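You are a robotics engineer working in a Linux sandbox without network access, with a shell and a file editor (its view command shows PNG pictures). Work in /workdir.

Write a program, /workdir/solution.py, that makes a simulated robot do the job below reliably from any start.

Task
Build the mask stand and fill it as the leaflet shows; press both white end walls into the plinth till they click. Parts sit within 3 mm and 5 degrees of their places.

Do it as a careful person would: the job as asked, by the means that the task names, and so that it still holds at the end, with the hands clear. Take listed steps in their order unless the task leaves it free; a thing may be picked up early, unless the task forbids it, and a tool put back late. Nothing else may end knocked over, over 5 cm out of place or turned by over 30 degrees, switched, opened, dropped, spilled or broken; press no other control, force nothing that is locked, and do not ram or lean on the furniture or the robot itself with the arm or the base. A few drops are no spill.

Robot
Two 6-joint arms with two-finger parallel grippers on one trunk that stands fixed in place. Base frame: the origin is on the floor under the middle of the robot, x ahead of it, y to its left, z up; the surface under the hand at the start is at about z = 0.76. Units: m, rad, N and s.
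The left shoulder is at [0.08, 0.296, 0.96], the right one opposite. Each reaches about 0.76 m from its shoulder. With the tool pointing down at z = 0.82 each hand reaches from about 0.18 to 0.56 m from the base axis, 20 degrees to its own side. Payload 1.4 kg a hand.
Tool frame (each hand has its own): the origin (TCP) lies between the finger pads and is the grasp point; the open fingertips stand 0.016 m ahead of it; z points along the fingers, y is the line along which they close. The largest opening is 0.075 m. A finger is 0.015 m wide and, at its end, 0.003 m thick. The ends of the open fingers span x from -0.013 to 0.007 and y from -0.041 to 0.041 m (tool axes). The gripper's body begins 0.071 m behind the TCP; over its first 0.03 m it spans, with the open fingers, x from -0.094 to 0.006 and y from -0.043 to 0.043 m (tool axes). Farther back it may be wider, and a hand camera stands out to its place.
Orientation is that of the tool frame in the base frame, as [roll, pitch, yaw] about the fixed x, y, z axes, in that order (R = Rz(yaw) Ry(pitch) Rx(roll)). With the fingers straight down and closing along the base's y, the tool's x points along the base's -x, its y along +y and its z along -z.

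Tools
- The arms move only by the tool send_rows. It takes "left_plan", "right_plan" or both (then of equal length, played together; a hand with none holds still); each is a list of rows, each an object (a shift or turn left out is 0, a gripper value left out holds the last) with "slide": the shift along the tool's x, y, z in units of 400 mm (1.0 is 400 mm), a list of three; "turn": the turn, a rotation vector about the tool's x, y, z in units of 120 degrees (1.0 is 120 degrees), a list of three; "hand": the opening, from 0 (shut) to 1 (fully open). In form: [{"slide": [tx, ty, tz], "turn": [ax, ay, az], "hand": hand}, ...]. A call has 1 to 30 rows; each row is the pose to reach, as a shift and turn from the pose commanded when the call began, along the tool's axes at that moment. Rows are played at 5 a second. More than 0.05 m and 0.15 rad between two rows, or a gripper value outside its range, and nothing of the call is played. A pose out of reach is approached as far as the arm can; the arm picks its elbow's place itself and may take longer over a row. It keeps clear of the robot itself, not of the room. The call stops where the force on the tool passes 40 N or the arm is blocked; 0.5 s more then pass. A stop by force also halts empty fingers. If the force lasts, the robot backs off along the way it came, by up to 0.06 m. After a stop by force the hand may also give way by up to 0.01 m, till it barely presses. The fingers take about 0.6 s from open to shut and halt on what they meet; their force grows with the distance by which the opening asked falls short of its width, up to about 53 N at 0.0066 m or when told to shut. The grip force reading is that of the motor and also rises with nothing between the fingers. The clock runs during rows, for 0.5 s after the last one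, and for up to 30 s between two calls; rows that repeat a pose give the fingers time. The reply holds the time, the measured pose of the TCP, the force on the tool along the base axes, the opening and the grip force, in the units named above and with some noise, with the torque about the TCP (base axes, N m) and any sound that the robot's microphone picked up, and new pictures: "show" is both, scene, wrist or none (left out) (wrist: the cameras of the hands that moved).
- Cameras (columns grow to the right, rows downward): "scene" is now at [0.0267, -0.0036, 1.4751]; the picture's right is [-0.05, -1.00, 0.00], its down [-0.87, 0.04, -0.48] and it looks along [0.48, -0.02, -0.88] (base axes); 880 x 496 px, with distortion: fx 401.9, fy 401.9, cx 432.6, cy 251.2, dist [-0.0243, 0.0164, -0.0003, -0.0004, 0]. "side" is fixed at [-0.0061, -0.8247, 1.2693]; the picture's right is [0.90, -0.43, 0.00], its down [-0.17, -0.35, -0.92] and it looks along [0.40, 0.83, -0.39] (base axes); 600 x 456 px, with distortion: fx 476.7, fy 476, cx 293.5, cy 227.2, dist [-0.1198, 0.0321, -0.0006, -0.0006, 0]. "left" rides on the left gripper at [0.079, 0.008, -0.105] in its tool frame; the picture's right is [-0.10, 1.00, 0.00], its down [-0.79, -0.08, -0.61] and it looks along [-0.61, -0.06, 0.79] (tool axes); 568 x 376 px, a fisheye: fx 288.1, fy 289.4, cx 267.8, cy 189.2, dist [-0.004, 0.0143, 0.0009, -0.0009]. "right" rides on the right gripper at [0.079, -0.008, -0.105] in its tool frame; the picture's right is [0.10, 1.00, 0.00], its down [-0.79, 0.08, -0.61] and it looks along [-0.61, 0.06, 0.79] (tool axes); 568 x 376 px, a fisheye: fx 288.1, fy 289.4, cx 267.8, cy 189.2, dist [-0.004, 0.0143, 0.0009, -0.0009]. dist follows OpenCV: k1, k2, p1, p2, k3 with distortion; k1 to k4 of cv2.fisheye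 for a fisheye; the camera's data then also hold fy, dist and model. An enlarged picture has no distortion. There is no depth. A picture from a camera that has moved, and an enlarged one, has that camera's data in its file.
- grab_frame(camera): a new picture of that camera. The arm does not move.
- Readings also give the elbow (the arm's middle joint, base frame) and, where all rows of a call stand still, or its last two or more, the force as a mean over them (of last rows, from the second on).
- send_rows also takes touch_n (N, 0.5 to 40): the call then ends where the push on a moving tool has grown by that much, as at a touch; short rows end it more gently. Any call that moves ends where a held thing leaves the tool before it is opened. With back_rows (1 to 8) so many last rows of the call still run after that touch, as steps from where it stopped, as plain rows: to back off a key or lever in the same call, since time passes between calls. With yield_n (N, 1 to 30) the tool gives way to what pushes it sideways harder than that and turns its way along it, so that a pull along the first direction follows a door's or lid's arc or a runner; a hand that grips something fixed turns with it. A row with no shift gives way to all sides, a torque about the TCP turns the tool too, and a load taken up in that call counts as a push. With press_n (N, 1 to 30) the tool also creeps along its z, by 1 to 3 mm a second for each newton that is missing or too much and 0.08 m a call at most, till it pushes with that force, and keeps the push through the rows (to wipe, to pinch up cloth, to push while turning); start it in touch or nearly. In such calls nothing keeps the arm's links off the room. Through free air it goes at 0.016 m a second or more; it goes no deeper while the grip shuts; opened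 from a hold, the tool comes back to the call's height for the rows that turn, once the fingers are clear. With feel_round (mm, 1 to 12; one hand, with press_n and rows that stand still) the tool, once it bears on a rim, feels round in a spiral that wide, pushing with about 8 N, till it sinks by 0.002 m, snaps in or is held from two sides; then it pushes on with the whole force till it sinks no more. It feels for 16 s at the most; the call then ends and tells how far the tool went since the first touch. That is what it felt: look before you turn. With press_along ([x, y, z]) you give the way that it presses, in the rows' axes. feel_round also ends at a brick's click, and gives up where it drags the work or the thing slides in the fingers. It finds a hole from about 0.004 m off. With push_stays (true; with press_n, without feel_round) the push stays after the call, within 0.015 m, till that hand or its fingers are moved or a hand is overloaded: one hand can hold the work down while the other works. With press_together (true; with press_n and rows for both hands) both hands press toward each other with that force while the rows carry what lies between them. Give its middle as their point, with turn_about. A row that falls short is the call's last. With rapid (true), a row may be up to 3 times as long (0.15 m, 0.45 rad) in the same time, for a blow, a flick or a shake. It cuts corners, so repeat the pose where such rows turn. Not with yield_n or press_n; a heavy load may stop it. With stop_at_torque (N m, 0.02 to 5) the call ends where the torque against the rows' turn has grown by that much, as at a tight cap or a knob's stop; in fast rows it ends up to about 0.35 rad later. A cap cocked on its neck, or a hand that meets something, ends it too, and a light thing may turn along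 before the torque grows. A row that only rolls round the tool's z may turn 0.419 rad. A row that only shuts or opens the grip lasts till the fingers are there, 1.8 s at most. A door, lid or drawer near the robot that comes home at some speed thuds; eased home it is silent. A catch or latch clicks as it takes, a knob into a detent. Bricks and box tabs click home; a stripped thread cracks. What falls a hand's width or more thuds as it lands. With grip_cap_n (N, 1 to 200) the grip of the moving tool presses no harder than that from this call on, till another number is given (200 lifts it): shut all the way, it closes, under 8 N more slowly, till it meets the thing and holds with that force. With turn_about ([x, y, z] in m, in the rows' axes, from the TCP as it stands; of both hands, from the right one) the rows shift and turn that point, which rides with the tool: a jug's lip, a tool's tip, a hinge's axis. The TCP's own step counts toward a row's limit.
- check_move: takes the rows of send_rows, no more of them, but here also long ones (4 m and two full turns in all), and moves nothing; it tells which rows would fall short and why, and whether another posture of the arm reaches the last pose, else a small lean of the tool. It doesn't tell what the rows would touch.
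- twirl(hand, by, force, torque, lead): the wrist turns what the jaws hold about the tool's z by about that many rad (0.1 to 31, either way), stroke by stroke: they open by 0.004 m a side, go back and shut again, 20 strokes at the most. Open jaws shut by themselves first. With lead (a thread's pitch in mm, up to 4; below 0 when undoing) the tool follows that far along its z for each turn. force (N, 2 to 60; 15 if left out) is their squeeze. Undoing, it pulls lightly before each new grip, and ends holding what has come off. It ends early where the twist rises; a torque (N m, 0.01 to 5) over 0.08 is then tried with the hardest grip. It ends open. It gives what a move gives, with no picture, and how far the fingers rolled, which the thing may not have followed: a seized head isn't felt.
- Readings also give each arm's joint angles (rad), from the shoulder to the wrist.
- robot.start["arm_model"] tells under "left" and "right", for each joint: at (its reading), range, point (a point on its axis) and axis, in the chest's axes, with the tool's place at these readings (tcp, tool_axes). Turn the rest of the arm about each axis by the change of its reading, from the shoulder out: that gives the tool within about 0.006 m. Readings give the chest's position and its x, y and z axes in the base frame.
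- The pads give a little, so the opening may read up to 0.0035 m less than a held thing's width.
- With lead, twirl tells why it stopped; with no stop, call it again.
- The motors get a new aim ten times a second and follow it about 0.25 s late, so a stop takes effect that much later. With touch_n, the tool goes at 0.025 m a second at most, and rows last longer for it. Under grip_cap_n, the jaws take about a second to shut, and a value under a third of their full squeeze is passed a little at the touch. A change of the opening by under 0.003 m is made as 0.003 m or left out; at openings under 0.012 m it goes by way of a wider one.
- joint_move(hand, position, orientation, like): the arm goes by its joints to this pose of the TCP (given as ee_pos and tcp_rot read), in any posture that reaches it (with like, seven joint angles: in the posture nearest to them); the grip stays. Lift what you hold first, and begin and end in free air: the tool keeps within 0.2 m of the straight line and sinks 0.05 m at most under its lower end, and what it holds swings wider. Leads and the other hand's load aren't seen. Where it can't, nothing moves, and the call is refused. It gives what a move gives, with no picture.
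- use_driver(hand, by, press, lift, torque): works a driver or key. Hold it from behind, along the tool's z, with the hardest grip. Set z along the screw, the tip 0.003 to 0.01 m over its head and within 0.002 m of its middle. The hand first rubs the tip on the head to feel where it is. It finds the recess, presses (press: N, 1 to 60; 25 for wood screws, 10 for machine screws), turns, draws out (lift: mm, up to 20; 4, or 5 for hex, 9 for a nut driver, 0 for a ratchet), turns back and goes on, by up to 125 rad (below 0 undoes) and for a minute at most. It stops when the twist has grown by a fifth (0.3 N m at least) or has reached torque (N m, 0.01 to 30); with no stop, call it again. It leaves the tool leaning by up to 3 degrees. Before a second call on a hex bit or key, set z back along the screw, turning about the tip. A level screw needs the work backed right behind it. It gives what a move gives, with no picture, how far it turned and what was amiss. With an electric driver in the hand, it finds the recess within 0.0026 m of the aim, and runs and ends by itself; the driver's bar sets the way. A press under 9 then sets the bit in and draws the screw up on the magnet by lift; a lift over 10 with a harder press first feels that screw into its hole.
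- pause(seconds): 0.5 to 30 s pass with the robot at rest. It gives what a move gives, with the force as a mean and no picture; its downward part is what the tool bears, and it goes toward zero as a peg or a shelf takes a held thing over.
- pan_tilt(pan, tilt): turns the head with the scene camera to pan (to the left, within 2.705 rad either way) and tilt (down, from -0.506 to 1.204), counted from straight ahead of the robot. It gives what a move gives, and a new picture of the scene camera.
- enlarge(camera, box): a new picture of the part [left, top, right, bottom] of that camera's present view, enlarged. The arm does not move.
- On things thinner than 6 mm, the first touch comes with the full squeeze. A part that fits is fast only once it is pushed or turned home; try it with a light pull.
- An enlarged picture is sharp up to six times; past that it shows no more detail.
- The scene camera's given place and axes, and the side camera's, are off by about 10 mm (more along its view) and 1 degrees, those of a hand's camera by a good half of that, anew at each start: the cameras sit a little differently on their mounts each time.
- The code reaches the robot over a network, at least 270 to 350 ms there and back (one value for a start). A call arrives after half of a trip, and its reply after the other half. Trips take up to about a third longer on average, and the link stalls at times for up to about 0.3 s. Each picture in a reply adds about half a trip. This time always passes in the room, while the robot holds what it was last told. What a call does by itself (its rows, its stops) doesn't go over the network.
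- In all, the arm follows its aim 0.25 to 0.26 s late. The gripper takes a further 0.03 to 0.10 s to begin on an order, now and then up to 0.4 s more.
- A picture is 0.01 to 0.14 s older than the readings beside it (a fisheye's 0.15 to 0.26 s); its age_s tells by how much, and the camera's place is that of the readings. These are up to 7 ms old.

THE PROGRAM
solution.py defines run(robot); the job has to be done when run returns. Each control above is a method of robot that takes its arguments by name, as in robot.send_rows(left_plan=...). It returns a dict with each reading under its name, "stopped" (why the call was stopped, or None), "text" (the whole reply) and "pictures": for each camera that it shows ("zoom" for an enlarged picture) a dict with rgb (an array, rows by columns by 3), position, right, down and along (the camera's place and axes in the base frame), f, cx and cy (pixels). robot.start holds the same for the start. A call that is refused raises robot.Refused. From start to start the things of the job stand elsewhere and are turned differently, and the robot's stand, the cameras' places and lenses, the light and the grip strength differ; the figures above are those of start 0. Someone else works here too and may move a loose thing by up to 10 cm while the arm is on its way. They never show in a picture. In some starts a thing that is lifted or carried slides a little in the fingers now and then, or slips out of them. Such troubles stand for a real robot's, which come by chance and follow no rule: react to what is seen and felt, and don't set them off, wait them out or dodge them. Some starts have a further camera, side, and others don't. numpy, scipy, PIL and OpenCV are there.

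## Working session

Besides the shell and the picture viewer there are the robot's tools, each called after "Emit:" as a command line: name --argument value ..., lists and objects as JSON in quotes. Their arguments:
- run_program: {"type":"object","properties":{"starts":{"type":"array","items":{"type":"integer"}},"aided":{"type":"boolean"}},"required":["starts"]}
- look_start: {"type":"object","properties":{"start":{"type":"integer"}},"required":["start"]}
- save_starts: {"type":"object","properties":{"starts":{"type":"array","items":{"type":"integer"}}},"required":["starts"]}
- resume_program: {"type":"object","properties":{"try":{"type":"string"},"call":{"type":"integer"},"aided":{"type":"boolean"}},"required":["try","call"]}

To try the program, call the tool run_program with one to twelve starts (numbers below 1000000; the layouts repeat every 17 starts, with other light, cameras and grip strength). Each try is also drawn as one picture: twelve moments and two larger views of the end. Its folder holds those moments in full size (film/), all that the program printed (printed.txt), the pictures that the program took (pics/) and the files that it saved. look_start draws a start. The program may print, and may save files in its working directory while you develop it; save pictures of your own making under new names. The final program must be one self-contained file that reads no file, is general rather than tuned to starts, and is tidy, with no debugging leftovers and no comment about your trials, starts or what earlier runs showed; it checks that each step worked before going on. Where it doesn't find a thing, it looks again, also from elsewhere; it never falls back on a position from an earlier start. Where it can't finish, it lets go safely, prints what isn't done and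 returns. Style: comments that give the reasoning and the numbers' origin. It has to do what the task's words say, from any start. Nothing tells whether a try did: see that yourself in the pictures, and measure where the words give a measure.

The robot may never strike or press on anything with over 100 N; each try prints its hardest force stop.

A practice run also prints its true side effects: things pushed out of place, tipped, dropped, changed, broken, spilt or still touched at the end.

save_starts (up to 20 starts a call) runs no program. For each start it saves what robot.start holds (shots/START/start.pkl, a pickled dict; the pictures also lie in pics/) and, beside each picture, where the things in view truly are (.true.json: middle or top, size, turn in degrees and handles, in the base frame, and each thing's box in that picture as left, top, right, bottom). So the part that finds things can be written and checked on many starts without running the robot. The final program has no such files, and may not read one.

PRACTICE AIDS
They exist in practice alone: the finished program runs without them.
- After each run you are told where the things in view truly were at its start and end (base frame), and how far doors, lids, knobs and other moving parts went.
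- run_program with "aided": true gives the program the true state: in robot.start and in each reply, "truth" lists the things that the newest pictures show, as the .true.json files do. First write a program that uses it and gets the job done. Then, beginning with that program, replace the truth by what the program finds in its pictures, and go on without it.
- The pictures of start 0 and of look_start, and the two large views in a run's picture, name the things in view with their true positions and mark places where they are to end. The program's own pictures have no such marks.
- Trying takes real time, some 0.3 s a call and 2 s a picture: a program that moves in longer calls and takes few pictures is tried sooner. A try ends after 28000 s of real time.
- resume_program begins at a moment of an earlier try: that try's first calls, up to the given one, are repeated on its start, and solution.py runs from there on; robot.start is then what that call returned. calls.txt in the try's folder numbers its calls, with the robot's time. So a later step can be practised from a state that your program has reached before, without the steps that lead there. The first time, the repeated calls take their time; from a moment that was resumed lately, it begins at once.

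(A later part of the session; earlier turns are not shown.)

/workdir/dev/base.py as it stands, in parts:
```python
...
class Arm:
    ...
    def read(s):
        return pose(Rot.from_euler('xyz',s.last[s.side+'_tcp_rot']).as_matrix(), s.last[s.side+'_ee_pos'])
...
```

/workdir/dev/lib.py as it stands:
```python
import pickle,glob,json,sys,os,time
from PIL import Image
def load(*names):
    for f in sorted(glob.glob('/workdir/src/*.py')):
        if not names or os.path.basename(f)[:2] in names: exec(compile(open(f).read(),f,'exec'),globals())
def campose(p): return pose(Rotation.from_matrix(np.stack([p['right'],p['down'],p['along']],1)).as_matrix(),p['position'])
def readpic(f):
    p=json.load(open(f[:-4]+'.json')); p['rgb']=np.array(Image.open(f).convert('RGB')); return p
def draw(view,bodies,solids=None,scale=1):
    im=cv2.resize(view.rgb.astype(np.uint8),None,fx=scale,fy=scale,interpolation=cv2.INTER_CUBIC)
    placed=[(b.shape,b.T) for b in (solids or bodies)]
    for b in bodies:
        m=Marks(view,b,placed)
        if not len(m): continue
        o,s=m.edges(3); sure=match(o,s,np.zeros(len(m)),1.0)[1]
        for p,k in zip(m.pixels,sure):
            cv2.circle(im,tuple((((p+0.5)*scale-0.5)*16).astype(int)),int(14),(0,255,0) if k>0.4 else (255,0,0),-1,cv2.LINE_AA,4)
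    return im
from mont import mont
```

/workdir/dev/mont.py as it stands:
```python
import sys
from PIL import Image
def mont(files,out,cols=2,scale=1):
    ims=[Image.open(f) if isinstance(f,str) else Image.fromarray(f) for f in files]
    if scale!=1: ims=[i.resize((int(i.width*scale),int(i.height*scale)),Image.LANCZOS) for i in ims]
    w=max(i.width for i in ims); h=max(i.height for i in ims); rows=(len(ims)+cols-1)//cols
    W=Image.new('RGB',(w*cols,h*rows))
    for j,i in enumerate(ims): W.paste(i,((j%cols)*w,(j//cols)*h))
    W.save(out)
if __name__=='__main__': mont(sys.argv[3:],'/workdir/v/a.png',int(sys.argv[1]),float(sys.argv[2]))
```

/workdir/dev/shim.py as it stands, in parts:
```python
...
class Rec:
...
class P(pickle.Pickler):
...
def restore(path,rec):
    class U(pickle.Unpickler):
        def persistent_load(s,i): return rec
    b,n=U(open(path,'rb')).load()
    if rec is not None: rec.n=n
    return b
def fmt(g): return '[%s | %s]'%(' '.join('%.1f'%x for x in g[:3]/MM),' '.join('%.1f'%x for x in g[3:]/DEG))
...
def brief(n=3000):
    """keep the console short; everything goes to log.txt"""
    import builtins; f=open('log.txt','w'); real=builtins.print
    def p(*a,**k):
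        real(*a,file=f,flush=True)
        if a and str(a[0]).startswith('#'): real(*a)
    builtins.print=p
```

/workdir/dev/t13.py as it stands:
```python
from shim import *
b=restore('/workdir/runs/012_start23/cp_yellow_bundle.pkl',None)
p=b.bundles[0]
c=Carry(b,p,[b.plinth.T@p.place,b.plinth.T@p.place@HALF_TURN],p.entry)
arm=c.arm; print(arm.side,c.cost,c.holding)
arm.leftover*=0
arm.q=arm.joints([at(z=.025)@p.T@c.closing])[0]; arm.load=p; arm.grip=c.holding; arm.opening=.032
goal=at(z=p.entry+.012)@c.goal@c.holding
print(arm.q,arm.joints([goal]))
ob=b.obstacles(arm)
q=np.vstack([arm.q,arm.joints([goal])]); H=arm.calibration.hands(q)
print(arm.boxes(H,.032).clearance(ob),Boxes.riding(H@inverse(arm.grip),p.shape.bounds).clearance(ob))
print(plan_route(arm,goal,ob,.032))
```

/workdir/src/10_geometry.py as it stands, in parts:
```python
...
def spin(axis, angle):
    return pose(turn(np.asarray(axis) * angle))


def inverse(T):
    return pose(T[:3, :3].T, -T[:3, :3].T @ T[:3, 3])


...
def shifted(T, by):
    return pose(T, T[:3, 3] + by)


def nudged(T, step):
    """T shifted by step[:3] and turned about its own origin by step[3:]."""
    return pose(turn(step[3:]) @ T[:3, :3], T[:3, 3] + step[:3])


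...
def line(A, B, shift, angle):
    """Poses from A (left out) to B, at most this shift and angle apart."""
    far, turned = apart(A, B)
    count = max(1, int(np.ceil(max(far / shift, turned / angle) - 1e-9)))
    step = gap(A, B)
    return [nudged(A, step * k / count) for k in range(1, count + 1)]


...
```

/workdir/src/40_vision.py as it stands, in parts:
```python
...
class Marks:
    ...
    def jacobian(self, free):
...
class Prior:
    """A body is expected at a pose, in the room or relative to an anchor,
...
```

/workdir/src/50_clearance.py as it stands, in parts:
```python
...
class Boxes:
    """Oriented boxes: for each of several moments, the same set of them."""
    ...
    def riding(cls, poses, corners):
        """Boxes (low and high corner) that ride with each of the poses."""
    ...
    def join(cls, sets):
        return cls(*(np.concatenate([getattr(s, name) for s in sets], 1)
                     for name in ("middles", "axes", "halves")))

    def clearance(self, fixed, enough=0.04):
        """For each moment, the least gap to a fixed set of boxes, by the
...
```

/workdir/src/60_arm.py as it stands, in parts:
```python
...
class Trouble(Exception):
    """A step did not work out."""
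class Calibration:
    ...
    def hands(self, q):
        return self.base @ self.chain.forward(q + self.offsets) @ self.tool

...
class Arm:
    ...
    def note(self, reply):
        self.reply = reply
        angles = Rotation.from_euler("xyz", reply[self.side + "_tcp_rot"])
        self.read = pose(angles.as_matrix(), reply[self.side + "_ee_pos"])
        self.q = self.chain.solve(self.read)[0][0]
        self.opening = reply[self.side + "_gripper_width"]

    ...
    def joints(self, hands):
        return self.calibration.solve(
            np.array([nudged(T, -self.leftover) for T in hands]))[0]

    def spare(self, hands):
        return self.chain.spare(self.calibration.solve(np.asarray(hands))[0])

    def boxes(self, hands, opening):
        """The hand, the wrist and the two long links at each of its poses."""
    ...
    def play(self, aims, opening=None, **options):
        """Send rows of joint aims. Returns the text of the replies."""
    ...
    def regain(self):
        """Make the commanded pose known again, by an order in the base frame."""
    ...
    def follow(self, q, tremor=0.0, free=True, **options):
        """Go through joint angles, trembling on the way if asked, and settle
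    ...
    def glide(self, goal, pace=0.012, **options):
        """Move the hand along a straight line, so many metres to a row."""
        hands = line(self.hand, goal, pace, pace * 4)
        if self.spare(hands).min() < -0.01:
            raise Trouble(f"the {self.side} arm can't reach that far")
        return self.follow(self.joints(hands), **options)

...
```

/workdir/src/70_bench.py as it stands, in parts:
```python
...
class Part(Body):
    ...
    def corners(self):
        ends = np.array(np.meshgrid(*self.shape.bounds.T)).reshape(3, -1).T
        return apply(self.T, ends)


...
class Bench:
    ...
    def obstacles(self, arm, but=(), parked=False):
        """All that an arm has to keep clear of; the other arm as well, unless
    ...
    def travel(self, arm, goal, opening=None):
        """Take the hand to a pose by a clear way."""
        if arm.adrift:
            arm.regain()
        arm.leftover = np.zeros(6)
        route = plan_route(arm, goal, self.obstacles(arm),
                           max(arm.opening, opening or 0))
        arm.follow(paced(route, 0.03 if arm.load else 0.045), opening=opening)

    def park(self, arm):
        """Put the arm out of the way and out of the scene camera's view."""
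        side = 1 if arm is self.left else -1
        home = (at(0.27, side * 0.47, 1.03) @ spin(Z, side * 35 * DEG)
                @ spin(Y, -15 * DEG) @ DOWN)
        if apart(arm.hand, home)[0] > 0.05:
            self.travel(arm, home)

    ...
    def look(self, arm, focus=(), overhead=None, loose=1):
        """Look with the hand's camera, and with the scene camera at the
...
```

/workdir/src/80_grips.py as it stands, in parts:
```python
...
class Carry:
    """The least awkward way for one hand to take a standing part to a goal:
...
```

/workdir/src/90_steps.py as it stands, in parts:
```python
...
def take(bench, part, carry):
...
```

```bash
cd /workdir/dev; cat >> t13.py <<'E'
E
sed -i '$d' t13.py; cat >> t13.py <<'E'
np.set_printoptions(precision=3)
def room(q):
    H=arm.calibration.hands(q)
    return np.c_[arm.boxes(H,.032).clearance(ob),Boxes.riding(H@inverse(arm.grip),p.shape.bounds).clearance(ob)]
print(room(arm.joints([at(z=z)@arm.hand for z in (0,.02,.05,.1,.15,.2)])).T)
print(room(arm.joints([at(z=z)@goal for z in (0,.02,.05,.1,.15,.2)])).T)
print(arm.spare([at(z=z)@goal for z in (0,.02,.05,.1,.15,.2)]))
print(arm.spare([at(z=z)@arm.hand for z in (0,.02,.05,.1,.15,.2)]))
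E
python3 t13.py
```

```text
left 1.977538258156002 [[-0.   -1.    0.    0.  ]
 [-0.94  0.    0.34  0.01]
 [-0.34  0.   -0.94  0.08]
 [ 0.    0.    0.    1.  ]]
[ 0.27  0.9   0.93  1.25  1.23 -1.34] [[ 0.77  0.81  0.81  1.28  1.32 -0.73]]
[0.02 0.04] [0.02 0.01]
[[0.022 0.025 0.04  0.04  0.04  0.04 ]
 [0.021 0.022 0.022 0.031 0.036 0.04 ]]
[[0.04  0.04  0.04  0.04  0.04  0.04 ]
 [0.015 0.016 0.013 0.037 0.04  0.04 ]]
[ 0.261  0.146 -0.2   -0.2   -0.256 -0.318]
[ 0.29   0.208  0.06  -0.237 -0.316 -0.388]
```

```bash
cd /workdir; python3 dev/mont.py 1 1 runs/012_start1/o064.jpg runs/012_start1/o097.jpg
```

```text
(no output)
```

View /workdir/v/a.png

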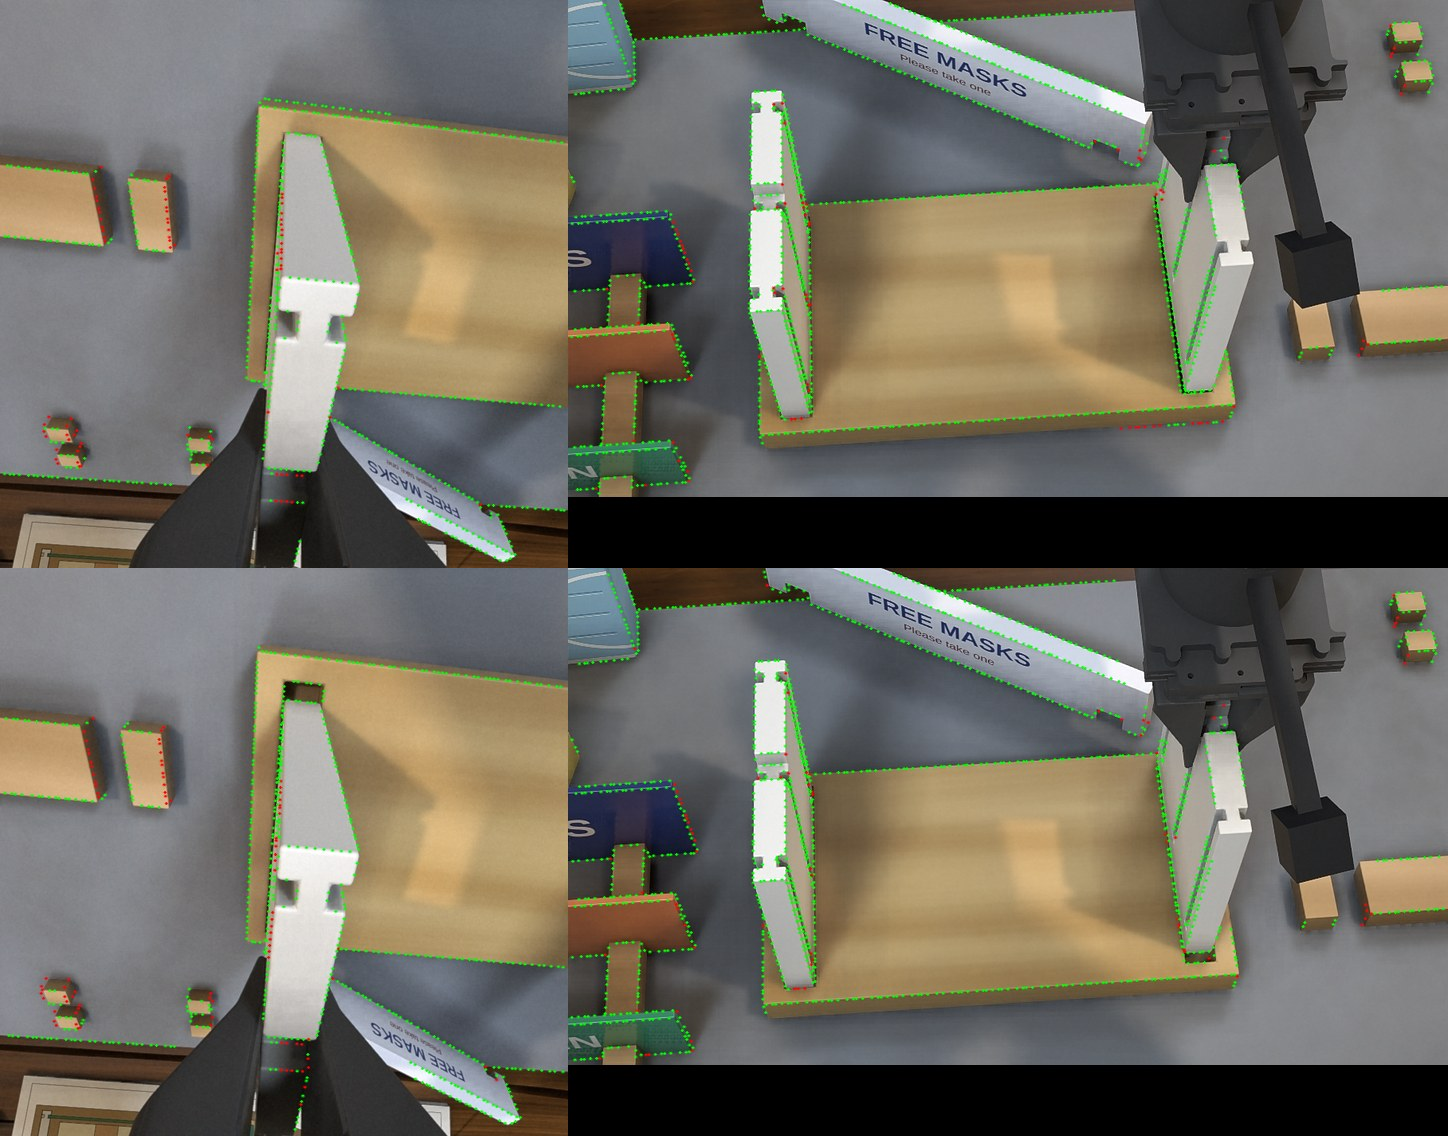

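```bash
cd /workdir; cat > src/65_route.py <<'E'


# ------------------------------------------------------------------ routes

SWING = np.array([0.5, 0.5, 0.4, 0.25, 0.2, 0.12])  # tool's metres per rad


class Route:
    """A way for an arm from where it is to a pose of its hand: the shortest
    one through random postures that keeps clear, checked lazily."""

    # Fast moves stray by up to 10 mm and slow ones by half of that.
    MARGINS = (25 * MM, 14 * MM)

    def __init__(self, arm, goal, obstacles, opening):
        self.arm, self.goal = arm, goal
        self.obstacles, self.opening = obstacles, opening
        self.ends = np.vstack([arm.q, arm.joints([goal])])
        self.end_room = self.room(self.ends)
        self.rng = np.random.default_rng(0)
        for self.margin in self.MARGINS:
            self.corners = self.search()
            if self.corners is not None:
                return
        raise Trouble(f"the {arm.side} arm finds no clear way")

    def room(self, q):
        arm = self.arm
        hands = arm.calibration.hands(q)
        boxes = [arm.boxes(hands, self.opening)]
        if arm.load:
            boxes.append(Boxes.riding(hands @ inverse(arm.grip),
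                                      arm.load.shape.bounds))
        return Boxes.join(boxes).clearance(self.obstacles)

    def clear(self, q):
        """The ends may be close to things; from there on the gap has to grow."""
        away = np.linalg.norm((q[:, None] - self.ends) * SWING, axis=2)
        needed = (self.end_room - 2 * MM + 0.12 * away).min(1)
        return self.room(q) >= np.minimum(needed, self.margin)

    @staticmethod
    def between(a, b):
        count = int(np.linalg.norm((b - a) * SWING) / 0.01) + 2
        return np.linspace(a, b, count)

    def postures(self, spread, count=200):
        """Poses above the straight way, and postures scattered round them."""
        arm, start, (first, last) = self.arm, self.arm.hand, self.ends
        shares = np.clip(self.rng.uniform(-0.5, 1.5, count), 0, 1)
        lifts = self.rng.uniform(0, 0.2, count)
        step = gap(start, self.goal)
        q = arm.joints([shifted(nudged(start, share * step), lift * Z)
                        for share, lift in zip(shares, lifts)])
        lost = arm.chain.spare(q) < -0.5
        q[lost] = first + np.outer(shares[lost], last - first)
        q += self.rng.normal(0, spread, q.shape) / np.maximum(SWING, 0.4)
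        q = np.clip(q, *(arm.chain.limits + [0.06, -0.06]).T)
        q = q[arm.chain.spare(q) > 0.05]
        return q[self.clear(q)][:50]

    def search(self):
        nodes, checked = self.ends, {}
        for spread in (0, 0.01, 0.04, 0.1, 0.2):
            if spread:
                nodes = np.vstack([nodes, self.postures(spread)])
            # The extra 0.03 m for each leg favours ways with few corners.
            lengths = np.linalg.norm((nodes[:, None] - nodes) * SWING, axis=2) + 0.03
            for _ in range(150):
                for leg, good in checked.items():
                    lengths[leg] *= good
                before = shortest_path(lengths, indices=0, return_predecessors=True)[1]
                way = [1]
                while way[0] > 0:
                    way.insert(0, before[way[0]])
                if way[0] < 0:
                    break
                for a, b in zip(way, way[1:]):
                    if (a, b) not in checked:
                        checked[a, b] = self.clear(self.between(nodes[a], nodes[b])).all()
                    if not checked[a, b]:
                        break
                else:
                    return nodes[way]
        return None

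    def rows(self, pace):
        """Joint angles row by row: slow at the corners and where it is tight."""
        rows = []
        for a, b in zip(self.corners, self.corners[1:]):
            q = self.between(a, b)
            gone = np.linalg.norm((q - a) * SWING, axis=1)
            ramp = np.sqrt(0.02 * (np.minimum(gone, gone[-1] - gone) + 0.003))
            tight = np.maximum(1.5 * (self.room(q) - 7 * MM), 0.007)
            speed = np.minimum(np.minimum(ramp, tight), pace)
            time = np.r_[0, np.cumsum(np.diff(gone) / np.minimum(speed[1:], speed[:-1]))]
            ticks = np.linspace(0, time[-1], int(time[-1]) + 2)[1:]
            rows.append(a + np.outer(np.interp(ticks, time, np.linspace(0, 1, len(q))), b - a))
        return np.vstack(rows)
E
python3 - <<'E'
s=open('src/70_bench.py').read()
old=s[s.index("        route = plan_route("):s.index("    def park(")]
new='''        route = Route(arm, goal, self.obstacles(arm), max(arm.opening, opening or 0))
        arm.follow(route.rows(0.03 if arm.load else 0.045), opening=opening)

'''
open('src/70_bench.py','w').write(s.replace(old,new))
E
cd dev; cat >> t13.py <<'E'
t=time.time(); r=Route(arm,goal,ob,.032); print(r.margin,r.corners,len(r.rows(.03)),time.time()-t)
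E
python3 t13.py | tail -6; grep checkpoint ../runs/012_start23/log.txt
cat > ../solution.py <<'E'
import sys; sys.path.insert(0,'/workdir/dev')
from shim import *
def run(robot):
    robot=Rec(robot); b=restore('/workdir/runs/012_start23/cp_blue_panel.pkl',robot)
    arm=b.right; w=b.walls[1]; P=b.plinth.T
    def state(tag):
        b.look(arm,[b.plinth,w],np.vstack([w.corners,b.plinth.corners]))
        print(tag,'wall',fmt(gap(w.place,w.local)),'hand',((inverse(b.plinth.T)@arm.hand)[:3,3]/MM).round(1),arm.reply['right_contact_force'])
    prior=b.prior
    b.prior=lambda t: Prior(t,t.local,1.5,2,anchor=b.plinth) if t is w else prior(t)
    H=P@at(0.015,-.098-.007-.012,.138)@spin(Y,-10*DEG)@DOWN
    b.travel(arm,at(z=.04)@H,0.0); b.look(arm); arm.glide(H); state('start')
    for k in (4,7,10,13,16,20,25,30):
        told=arm.play(arm.joints(line(arm.hand,shifted(H,Y*k*MM),1,1)*3)+arm.sag); state(k)
        if 'pop' in told: break
    arm.glide(H); state('back')
E
```

```text
[ 0.29   0.208  0.06  -0.237 -0.316 -0.388]
0.014 [[ 0.268  0.898  0.928  1.246  1.232 -1.341]
 [ 0.216  0.865  0.916  1.259  1.266 -1.262]
 [ 0.593  0.64   0.689  1.359  1.04  -1.25 ]
 [ 0.77   0.787  0.718  1.349  1.314 -0.817]
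 [ 0.771  0.809  0.806  1.275  1.315 -0.728]] 36 2.7723042964935303
checkpoint left_wall call 16
checkpoint right_wall call 46
checkpoint blue_panel call 76
checkpoint orange_panel call 108
checkpoint green_panel call 138
checkpoint yellow_bundle call 169
```

Emit:
resume_program --try "012_start23" --call 76

```text
start 23: the program ran to its end; ended at 211 s after 20 calls; force stops 0; side effects: none; picture: runs/013_start23/film.png
truly, at the start (base frame, m): green panel middle [0.35, 0.217, 0.794], turned -90.0 degrees; orange panel middle [0.405, 0.217, 0.8], turned -90.0 degrees; blue panel middle [0.46, 0.217, 0.806], turned -90.0 degrees; yellow mask bundle middle [0.527, 0.175, 0.813], turned 85.0 degrees; blue mask bundle middle [0.587, 0.215, 0.817], turned -90.0 degrees; header rail middle [0.553, -0.051, 0.793], turned -86.0 degrees; grooved end wall middle [0.405, -0.21, 0.836], turned -90.0 degrees; grooved end wall middle [0.405, -0.295, 0.836], turned -90.0 degrees; mask stand plinth middle [0.425, -0.03, 0.782], turned -90.0 degrees; grey parts board middle [0.465, -0.02, 0.773], turned -90.0 degrees; wet wipe pack middle [0.384, 0.488, 0.785], turned -40.0 degrees; travel wipe sachet middle [0.403, 0.538, 0.815], turned -78.0 degrees; wet wipe pack middle [0.552, 0.509, 0.836], turned -7.0 degrees; wet wipe pack middle [0.464, 0.559, 0.785], turned -37.0 degrees
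truly, at the end (base frame, m): green panel middle [0.35, 0.217, 0.794], turned -90.0 degrees; orange panel middle [0.405, 0.217, 0.8], turned -90.0 degrees; blue panel middle [0.46, 0.217, 0.806], turned -90.0 degrees; yellow mask bundle middle [0.527, 0.175, 0.813], turned 85.0 degrees; blue mask bundle middle [0.587, 0.215, 0.817], turned -90.0 degrees; header rail middle [0.553, -0.051, 0.793], turned -86.0 degrees; grooved end wall middle [0.424, 0.069, 0.844], turned -90.0 degrees; grooved end wall middle [0.425, -0.127, 0.844], turned -90.0 degrees; mask stand plinth middle [0.425, -0.029, 0.782], turned -90.0 degrees; grey parts board middle [0.465, -0.02, 0.773], turned -90.0 degrees; travel wipe sachet middle [0.403, 0.538, 0.815], turned -78.0 degrees; wet wipe pack middle [0.384, 0.488, 0.785], turned -40.0 degrees; wet wipe pack middle [0.464, 0.559, 0.785], turned -37.0 degrees; travel wipe sachet middle [0.333, 0.666, 0.766], turned -126.0 degrees; wet wipe pack middle [0.552, 0.509, 0.836], turned -7.0 degrees; travel wipe sachet middle [0.353, 0.697, 0.778], turned -114.0 degrees
truly, parts that move: kitchen scale tare button slides from 0 (shut) to 2 (open) mm: -0 at the start, -0 to -0 on the way, -0 at the end
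  [78] look r d[0.3 0.9 -0.2 | -0.0 -0.1 0.1] all:700/0.91   0.3s
  [81] look r d[0.3 -0.9 0.6 | 0.0 0.1 -0.2] all:2077/0.91 plinth:410/0.93 rightwa:531/0.92  0.5s
start wall [-0.3 -0.5 0.3 | -0.4 0.1 -179.8] hand [  14.6 -117.8  139.4] [-2.2, -1.0, -0.9]
  [84] look r d[0.3 -1.1 0.2 | 0.1 0.0 -0.1] all:2087/0.91 plinth:423/0.93 rightwa:532/0.93  0.5s
4 wall [-0.3 -0.5 0.4 | -0.4 0.1 -179.9] hand [  14.5 -116.9  139.5] [-0.7, -0.5, -0.1]
  [87] look r d[-0.0 -0.1 -0.4 | 0.0 -0.1 -0.0] all:2061/0.91 plinth:402/0.95 rightwa:517/0.92  0.5s
7 wall [-0.2 -0.5 0.3 | -0.3 0.1 -179.9] hand [  15.4 -111.4  141.8] [-3.2, -1.4, -0.5]
  [90] look r d[0.2 0.0 0.0 | -0.0 0.0 0.0] all:2069/0.91 plinth:422/0.92 rightwa:507/0.92  0.5s
10 wall [-0.2 -0.5 0.4 | -0.3 0.1 -179.9] hand [  15.3 -109.8  142.3] [-3.1, -2.5, 0.1]
  [91] heard: pop
  [93] look r d[0.2 -1.8 0.4 | -0.5 -0.0 -0.0] all:2042/0.90 plinth:415/0.93 rightwa:487/0.91  0.5s
13 wall [-0.2 -0.7 0.3 | -0.3 0.0 -179.9] hand [  16.2 -109.7  142.8] [-2.6, -0.9, -0.2]
  [96] look r d[-0.3 2.2 -0.4 | 0.4 0.2 0.1] all:2083/0.91 plinth:427/0.92 rightwa:518/0.91  0.5s
back wall [-0.3 -0.6 0.3 | -0.4 0.1 -179.9] hand [  14.3 -113.8  138.4] [3.5, 1.6, 0.0]
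```

```bash
cd /workdir; cat > solution.py <<'E'
import sys; sys.path.insert(0,'/workdir/dev')
from shim import *
def run(robot):
    robot=Rec(robot); b=restore('/workdir/runs/012_start23/cp_blue_panel.pkl',robot); robot.n=96
    arm=b.right; w=b.walls[1]; arm.note(robot.start); arm.regain()
    P=b.plinth.T
    def state(tag):
        b.look(arm,[b.plinth,w],np.vstack([w.corners,b.plinth.corners]))
        print(tag,'wall',fmt(gap(w.place,w.local)),'hand',((inverse(b.plinth.T)@arm.hand)[:3,3]/MM).round(1),arm.reply['right_contact_force'])
    prior=b.prior
    b.prior=lambda t: Prior(t,t.local,1.5,2,anchor=b.plinth) if t is w else prior(t)
    def press():
        H=P@at(0.02,-.098,.138+.016)@spin(Y,-10*DEG)@DOWN
        arm.glide(at(z=.04)@arm.hand); arm.glide(at(z=.01)@H); b.look(arm); arm.glide(H)
        rest=arm.q; lever=arm.chain.jacobian(rest).T@np.r_[-Z,0,0,0]/arm.STIFFNESS
        for f in (2,4,6,9,12,16,20,25,30):
            told=arm.play(rest+np.outer([f,f],lever)); print(f,((inverse(b.plinth.T)@arm.hand)[:3,3]/MM).round(1),arm.reply['right_contact_force'])
            if 'snap' in told: break
        arm.follow(rest+np.outer(np.linspace(f,0,4),lever),free=False); arm.glide(at(z=.02)@H); state('pressed')
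    press()
    # push along the wall (x), from its near edge
    H=P@at(-.056-.014,-.098,.14)@spin(Y,-10*DEG)@DOWN
    arm.glide(at(z=.04)@H); arm.glide(H)
    for k in (6,9,12,15,20,25):
        told=arm.play(arm.joints([shifted(H,X*k*MM)]*3)+arm.sag); print(k,((inverse(b.plinth.T)@arm.hand)[:3,3]/MM).round(1),arm.reply['right_contact_force'])
        if 'pop' in told: break
    arm.glide(H); state('back')
E
```

```text
(no output)
```

Emit:
resume_program --try "013_start23" --call 96

```text
start 23: the program ran to its end; ended at 262 s after 27 calls; force stops 0; side effects: ms end1 is still touched; picture: runs/014_start23/film.png
truly, at the start (base frame, m): green panel middle [0.35, 0.217, 0.794], turned -90.0 degrees; orange panel middle [0.405, 0.217, 0.8], turned -90.0 degrees; blue panel middle [0.46, 0.217, 0.806], turned -90.0 degrees; yellow mask bundle middle [0.527, 0.175, 0.813], turned 85.0 degrees; blue mask bundle middle [0.587, 0.215, 0.817], turned -90.0 degrees; header rail middle [0.553, -0.051, 0.793], turned -86.0 degrees; grooved end wall middle [0.405, -0.21, 0.836], turned -90.0 degrees; grooved end wall middle [0.405, -0.295, 0.836], turned -90.0 degrees; mask stand plinth middle [0.425, -0.03, 0.782], turned -90.0 degrees; grey parts board middle [0.465, -0.02, 0.773], turned -90.0 degrees; wet wipe pack middle [0.384, 0.488, 0.785], turned -40.0 degrees; travel wipe sachet middle [0.403, 0.538, 0.815], turned -78.0 degrees; wet wipe pack middle [0.552, 0.509, 0.836], turned -7.0 degrees; wet wipe pack middle [0.464, 0.559, 0.785], turned -37.0 degrees
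truly, at the end (base frame, m): green panel middle [0.35, 0.217, 0.794], turned -90.0 degrees; orange panel middle [0.405, 0.217, 0.8], turned -90.0 degrees; blue panel middle [0.46, 0.217, 0.806], turned -90.0 degrees; yellow mask bundle middle [0.527, 0.175, 0.813], turned 85.0 degrees; blue mask bundle middle [0.587, 0.215, 0.817], turned -90.0 degrees; header rail middle [0.553, -0.051, 0.793], turned -86.0 degrees; grooved end wall middle [0.424, 0.069, 0.844], turned -90.0 degrees; grooved end wall middle [0.425, -0.127, 0.844], turned -90.0 degrees; mask stand plinth middle [0.425, -0.029, 0.782], turned -90.0 degrees; grey parts board middle [0.465, -0.02, 0.773], turned -90.0 degrees; travel wipe sachet middle [0.403, 0.538, 0.815], turned -78.0 degrees; wet wipe pack middle [0.384, 0.488, 0.785], turned -40.0 degrees; wet wipe pack middle [0.464, 0.559, 0.785], turned -37.0 degrees; travel wipe sachet middle [0.333, 0.666, 0.766], turned -126.0 degrees; wet wipe pack middle [0.552, 0.509, 0.836], turned -7.0 degrees; travel wipe sachet middle [0.353, 0.697, 0.778], turned -114.0 degrees
  [100] look r d[-0.5 -0.3 0.4 | 0.0 -0.1 0.1] all:621/0.92   0.3s
2 [ 20.8 -96.8 158.7] [0.8, -0.4, 2.7]
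4 [ 20.8 -97.1 158.3] [-1.5, -0.7, 3.9]
6 [ 21.1 -97.5 158.4] [1.5, 1.7, 5.8]
9 [ 21.  -97.4 158.1] [0.6, -0.5, 8.0]
12 [ 20.8 -97.3 157.8] [0.0, -1.0, 10.7]
16 [ 20.7 -97.4 157.3] [-1.6, -1.7, 13.5]
  [108] heard: snap
20 [ 20.5 -97.4 156.8] [0.0, -0.6, 18.6]
  [112] look r d[0.6 0.8 -0.1 | 0.0 0.1 -0.0] all:1983/0.92 plinth:394/0.96 rightwa:394/0.95  0.5s
pressed wall [0.1 -0.8 0.5 | -0.0 -0.0 -179.9] hand [ 20.3 -98.  172.8] [-2.1, -1.0, -0.3]
  [114] heard: pop
6 [-70.8 -98.4 143.8] [-4.6, -1.5, 1.4]
9 [-70.7 -98.5 144. ] [-5.3, -1.1, 0.5]
12 [-70.3 -98.6 144.1] [-5.6, -0.3, 0.7]
15 [-70.2 -98.7 144.2] [-5.6, -1.0, 2.9]
20 [-69.5 -98.6 144.5] [-5.9, 0.0, 1.4]
25 [-68.  -99.1 145.7] [-6.3, -1.1, 2.0]
  [121] heard: snap
  [123] look r d[-0.5 -0.3 0.6 | -0.2 0.1 -0.2] all:1671/0.90 plinth:351/0.94 rightwa:103/0.95  0.6s
back wall [-1.3 -0.6 0.6 | -1.1 0.2 179.5] hand [-75.  -99.5 140.8] [-0.7, -0.4, 2.0]
```

```bash
cd /workdir; grep checkpoint runs/012_start1/log.txt; cat > solution.py <<'E'
import sys; sys.path.insert(0,'/workdir/dev')
from shim import *
def run(robot):
    brief()
    robot=Rec(robot); b=restore('/workdir/runs/012_start1/cp_right_wall.pkl',robot)
    part=b.walls[1]
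    places=[part.place,part.place@HALF_TURN]
    c=Carry(b,part,[b.plinth.T@p for p in places],part.entry); arm=c.arm
    take(b,part,c)
    hand=lambda z: at(z=z)@c.goal@arm.grip
    b.travel(arm,hand(.045))
    def err(z): g=gap(at(z=z)@c.goal,part.T); return np.r_[g[:3]/MM,g[3:]/DEG]
    res={}
    for rep in range(5):
        for m in ('t0','t1','t1.5','t2','ff'):
            arm.glide(hand(.04)); res.setdefault('hover1',[]).append(err(.04))
            arm.glide(hand(.04)); res.setdefault('hover2',[]).append(err(.04))
            q=arm.joints([hand(z) for z in np.linspace(.04,.034,5)]+[hand(.034)])
            if m=='ff':
                d=q[-1]-arm.q; off=np.clip(d/.003,-1,1)*abs(arm.TREMOR); arm.play(q+arm.sag+off)
            else:
                s=float(m[1:])*(-1.)**np.arange(6); arm.play(np.vstack([q+arm.sag+np.outer(s,arm.TREMOR),q[-1]+arm.sag]))
            res.setdefault(m,[]).append(err(.034))
    for k,v in res.items(): print('#',k,np.mean(v,0),np.std(v,0))
    print('#',arm.q,d)
E
```

```text
checkpoint left_wall call 16
checkpoint right_wall call 47
```

Emit:
resume_program --try "012_start1" --call 47

```text
start 1: the program ran to its end; ended at 375 s after 89 calls; force stops 0; side effects: ms end1 is still touched; picture: runs/015_start1/film.png
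truly, at the start (base frame, m): green panel middle [0.3, 0.217, 0.794], turned -90.0 degrees; orange panel middle [0.355, 0.217, 0.8], turned -90.0 degrees; blue panel middle [0.41, 0.217, 0.806], turned -90.0 degrees; yellow mask bundle middle [0.477, 0.263, 0.813], turned -106.0 degrees; blue mask bundle middle [0.546, 0.246, 0.817], turned 93.0 degrees; header rail middle [0.526, -0.02, 0.793], turned -120.0 degrees; grooved end wall middle [0.355, -0.21, 0.836], turned -90.0 degrees; grooved end wall middle [0.355, -0.295, 0.836], turned -90.0 degrees; mask stand plinth middle [0.375, -0.03, 0.782], turned -90.0 degrees; grey parts board middle [0.415, -0.02, 0.773], turned -90.0 degrees; wet wipe pack middle [0.334, 0.488, 0.785], turned -40.0 degrees; travel wipe sachet middle [0.353, 0.538, 0.815], turned -78.0 degrees; wet wipe pack middle [0.502, 0.509, 0.836], turned -7.0 degrees; wet wipe pack middle [0.414, 0.559, 0.785], turned -37.0 degrees; wet wipe pack middle [0.608, 0.462, 0.785], turned -4.0 degrees; wet wipe pack middle [0.592, 0.565, 0.876], turned -87.0 degrees
truly, at the end (base frame, m): green panel middle [0.3, 0.217, 0.794], turned -90.0 degrees; orange panel middle [0.355, 0.217, 0.8], turned -90.0 degrees; blue panel middle [0.41, 0.217, 0.806], turned -90.0 degrees; yellow mask bundle middle [0.477, 0.263, 0.813], turned -106.0 degrees; blue mask bundle middle [0.546, 0.246, 0.817], turned 93.0 degrees; header rail middle [0.526, -0.02, 0.793], turned -120.0 degrees; grooved end wall middle [0.375, 0.067, 0.844], turned -90.0 degrees; grooved end wall middle [0.374, -0.13, 0.878], turned -90.0 degrees; mask stand plinth middle [0.375, -0.031, 0.782], turned -90.0 degrees; grey parts board middle [0.415, -0.02, 0.773], turned -90.0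 degrees; travel wipe sachet middle [0.353, 0.538, 0.815], turned -78.0 degrees; wet wipe pack middle [0.334, 0.488, 0.785], turned -40.0 degrees; wet wipe pack middle [0.414, 0.559, 0.785], turned -37.0 degrees; wet wipe pack middle [0.502, 0.509, 0.836], turned -7.0 degrees; travel wipe sachet middle [0.283, 0.666, 0.766], turned -126.0 degrees; travel wipe sachet middle [0.303, 0.697, 0.778], turned -114.0 degrees
truly, parts that move: kitchen scale tare button slides from 0 (shut) to 2 (open) mm: -0 at the start, -0 to -0 on the way, -0 at the end
# hover1 [ 0.12  0.16 -0.2   0.02 -0.01  0.01] [1.35 0.7  0.5  0.11 0.24 0.12]
# hover2 [-0.11 -0.14  0.17 -0.04  0.02 -0.01] [0.84 0.71 0.59 0.14 0.16 0.12]
# t0 [ 0.98  0.21  3.27  0.04 -0.21 -0.11] [0.85 0.28 1.   0.05 0.14 0.08]
# t1 [ 0.85  1.07  2.03  0.17 -0.21  0.08] [0.9  0.63 0.76 0.09 0.15 0.09]
# t1.5 [ 0.51  0.62  0.91  0.21 -0.17  0.08] [1.9  0.36 0.61 0.15 0.23 0.19]
# t2 [-0.17  0.95  0.35  0.24 -0.13  0.25] [0.98 0.82 0.65 0.08 0.22 0.25]
# ff [ 0.83  0.48  0.2   0.06 -0.2   0.02] [1.   0.99 0.74 0.2  0.16 0.15]
# [0.51 0.27 1.71 0.89 1.64 0.5 ] [ 0.    0.    0.03 -0.03  0.    0.  ]
```

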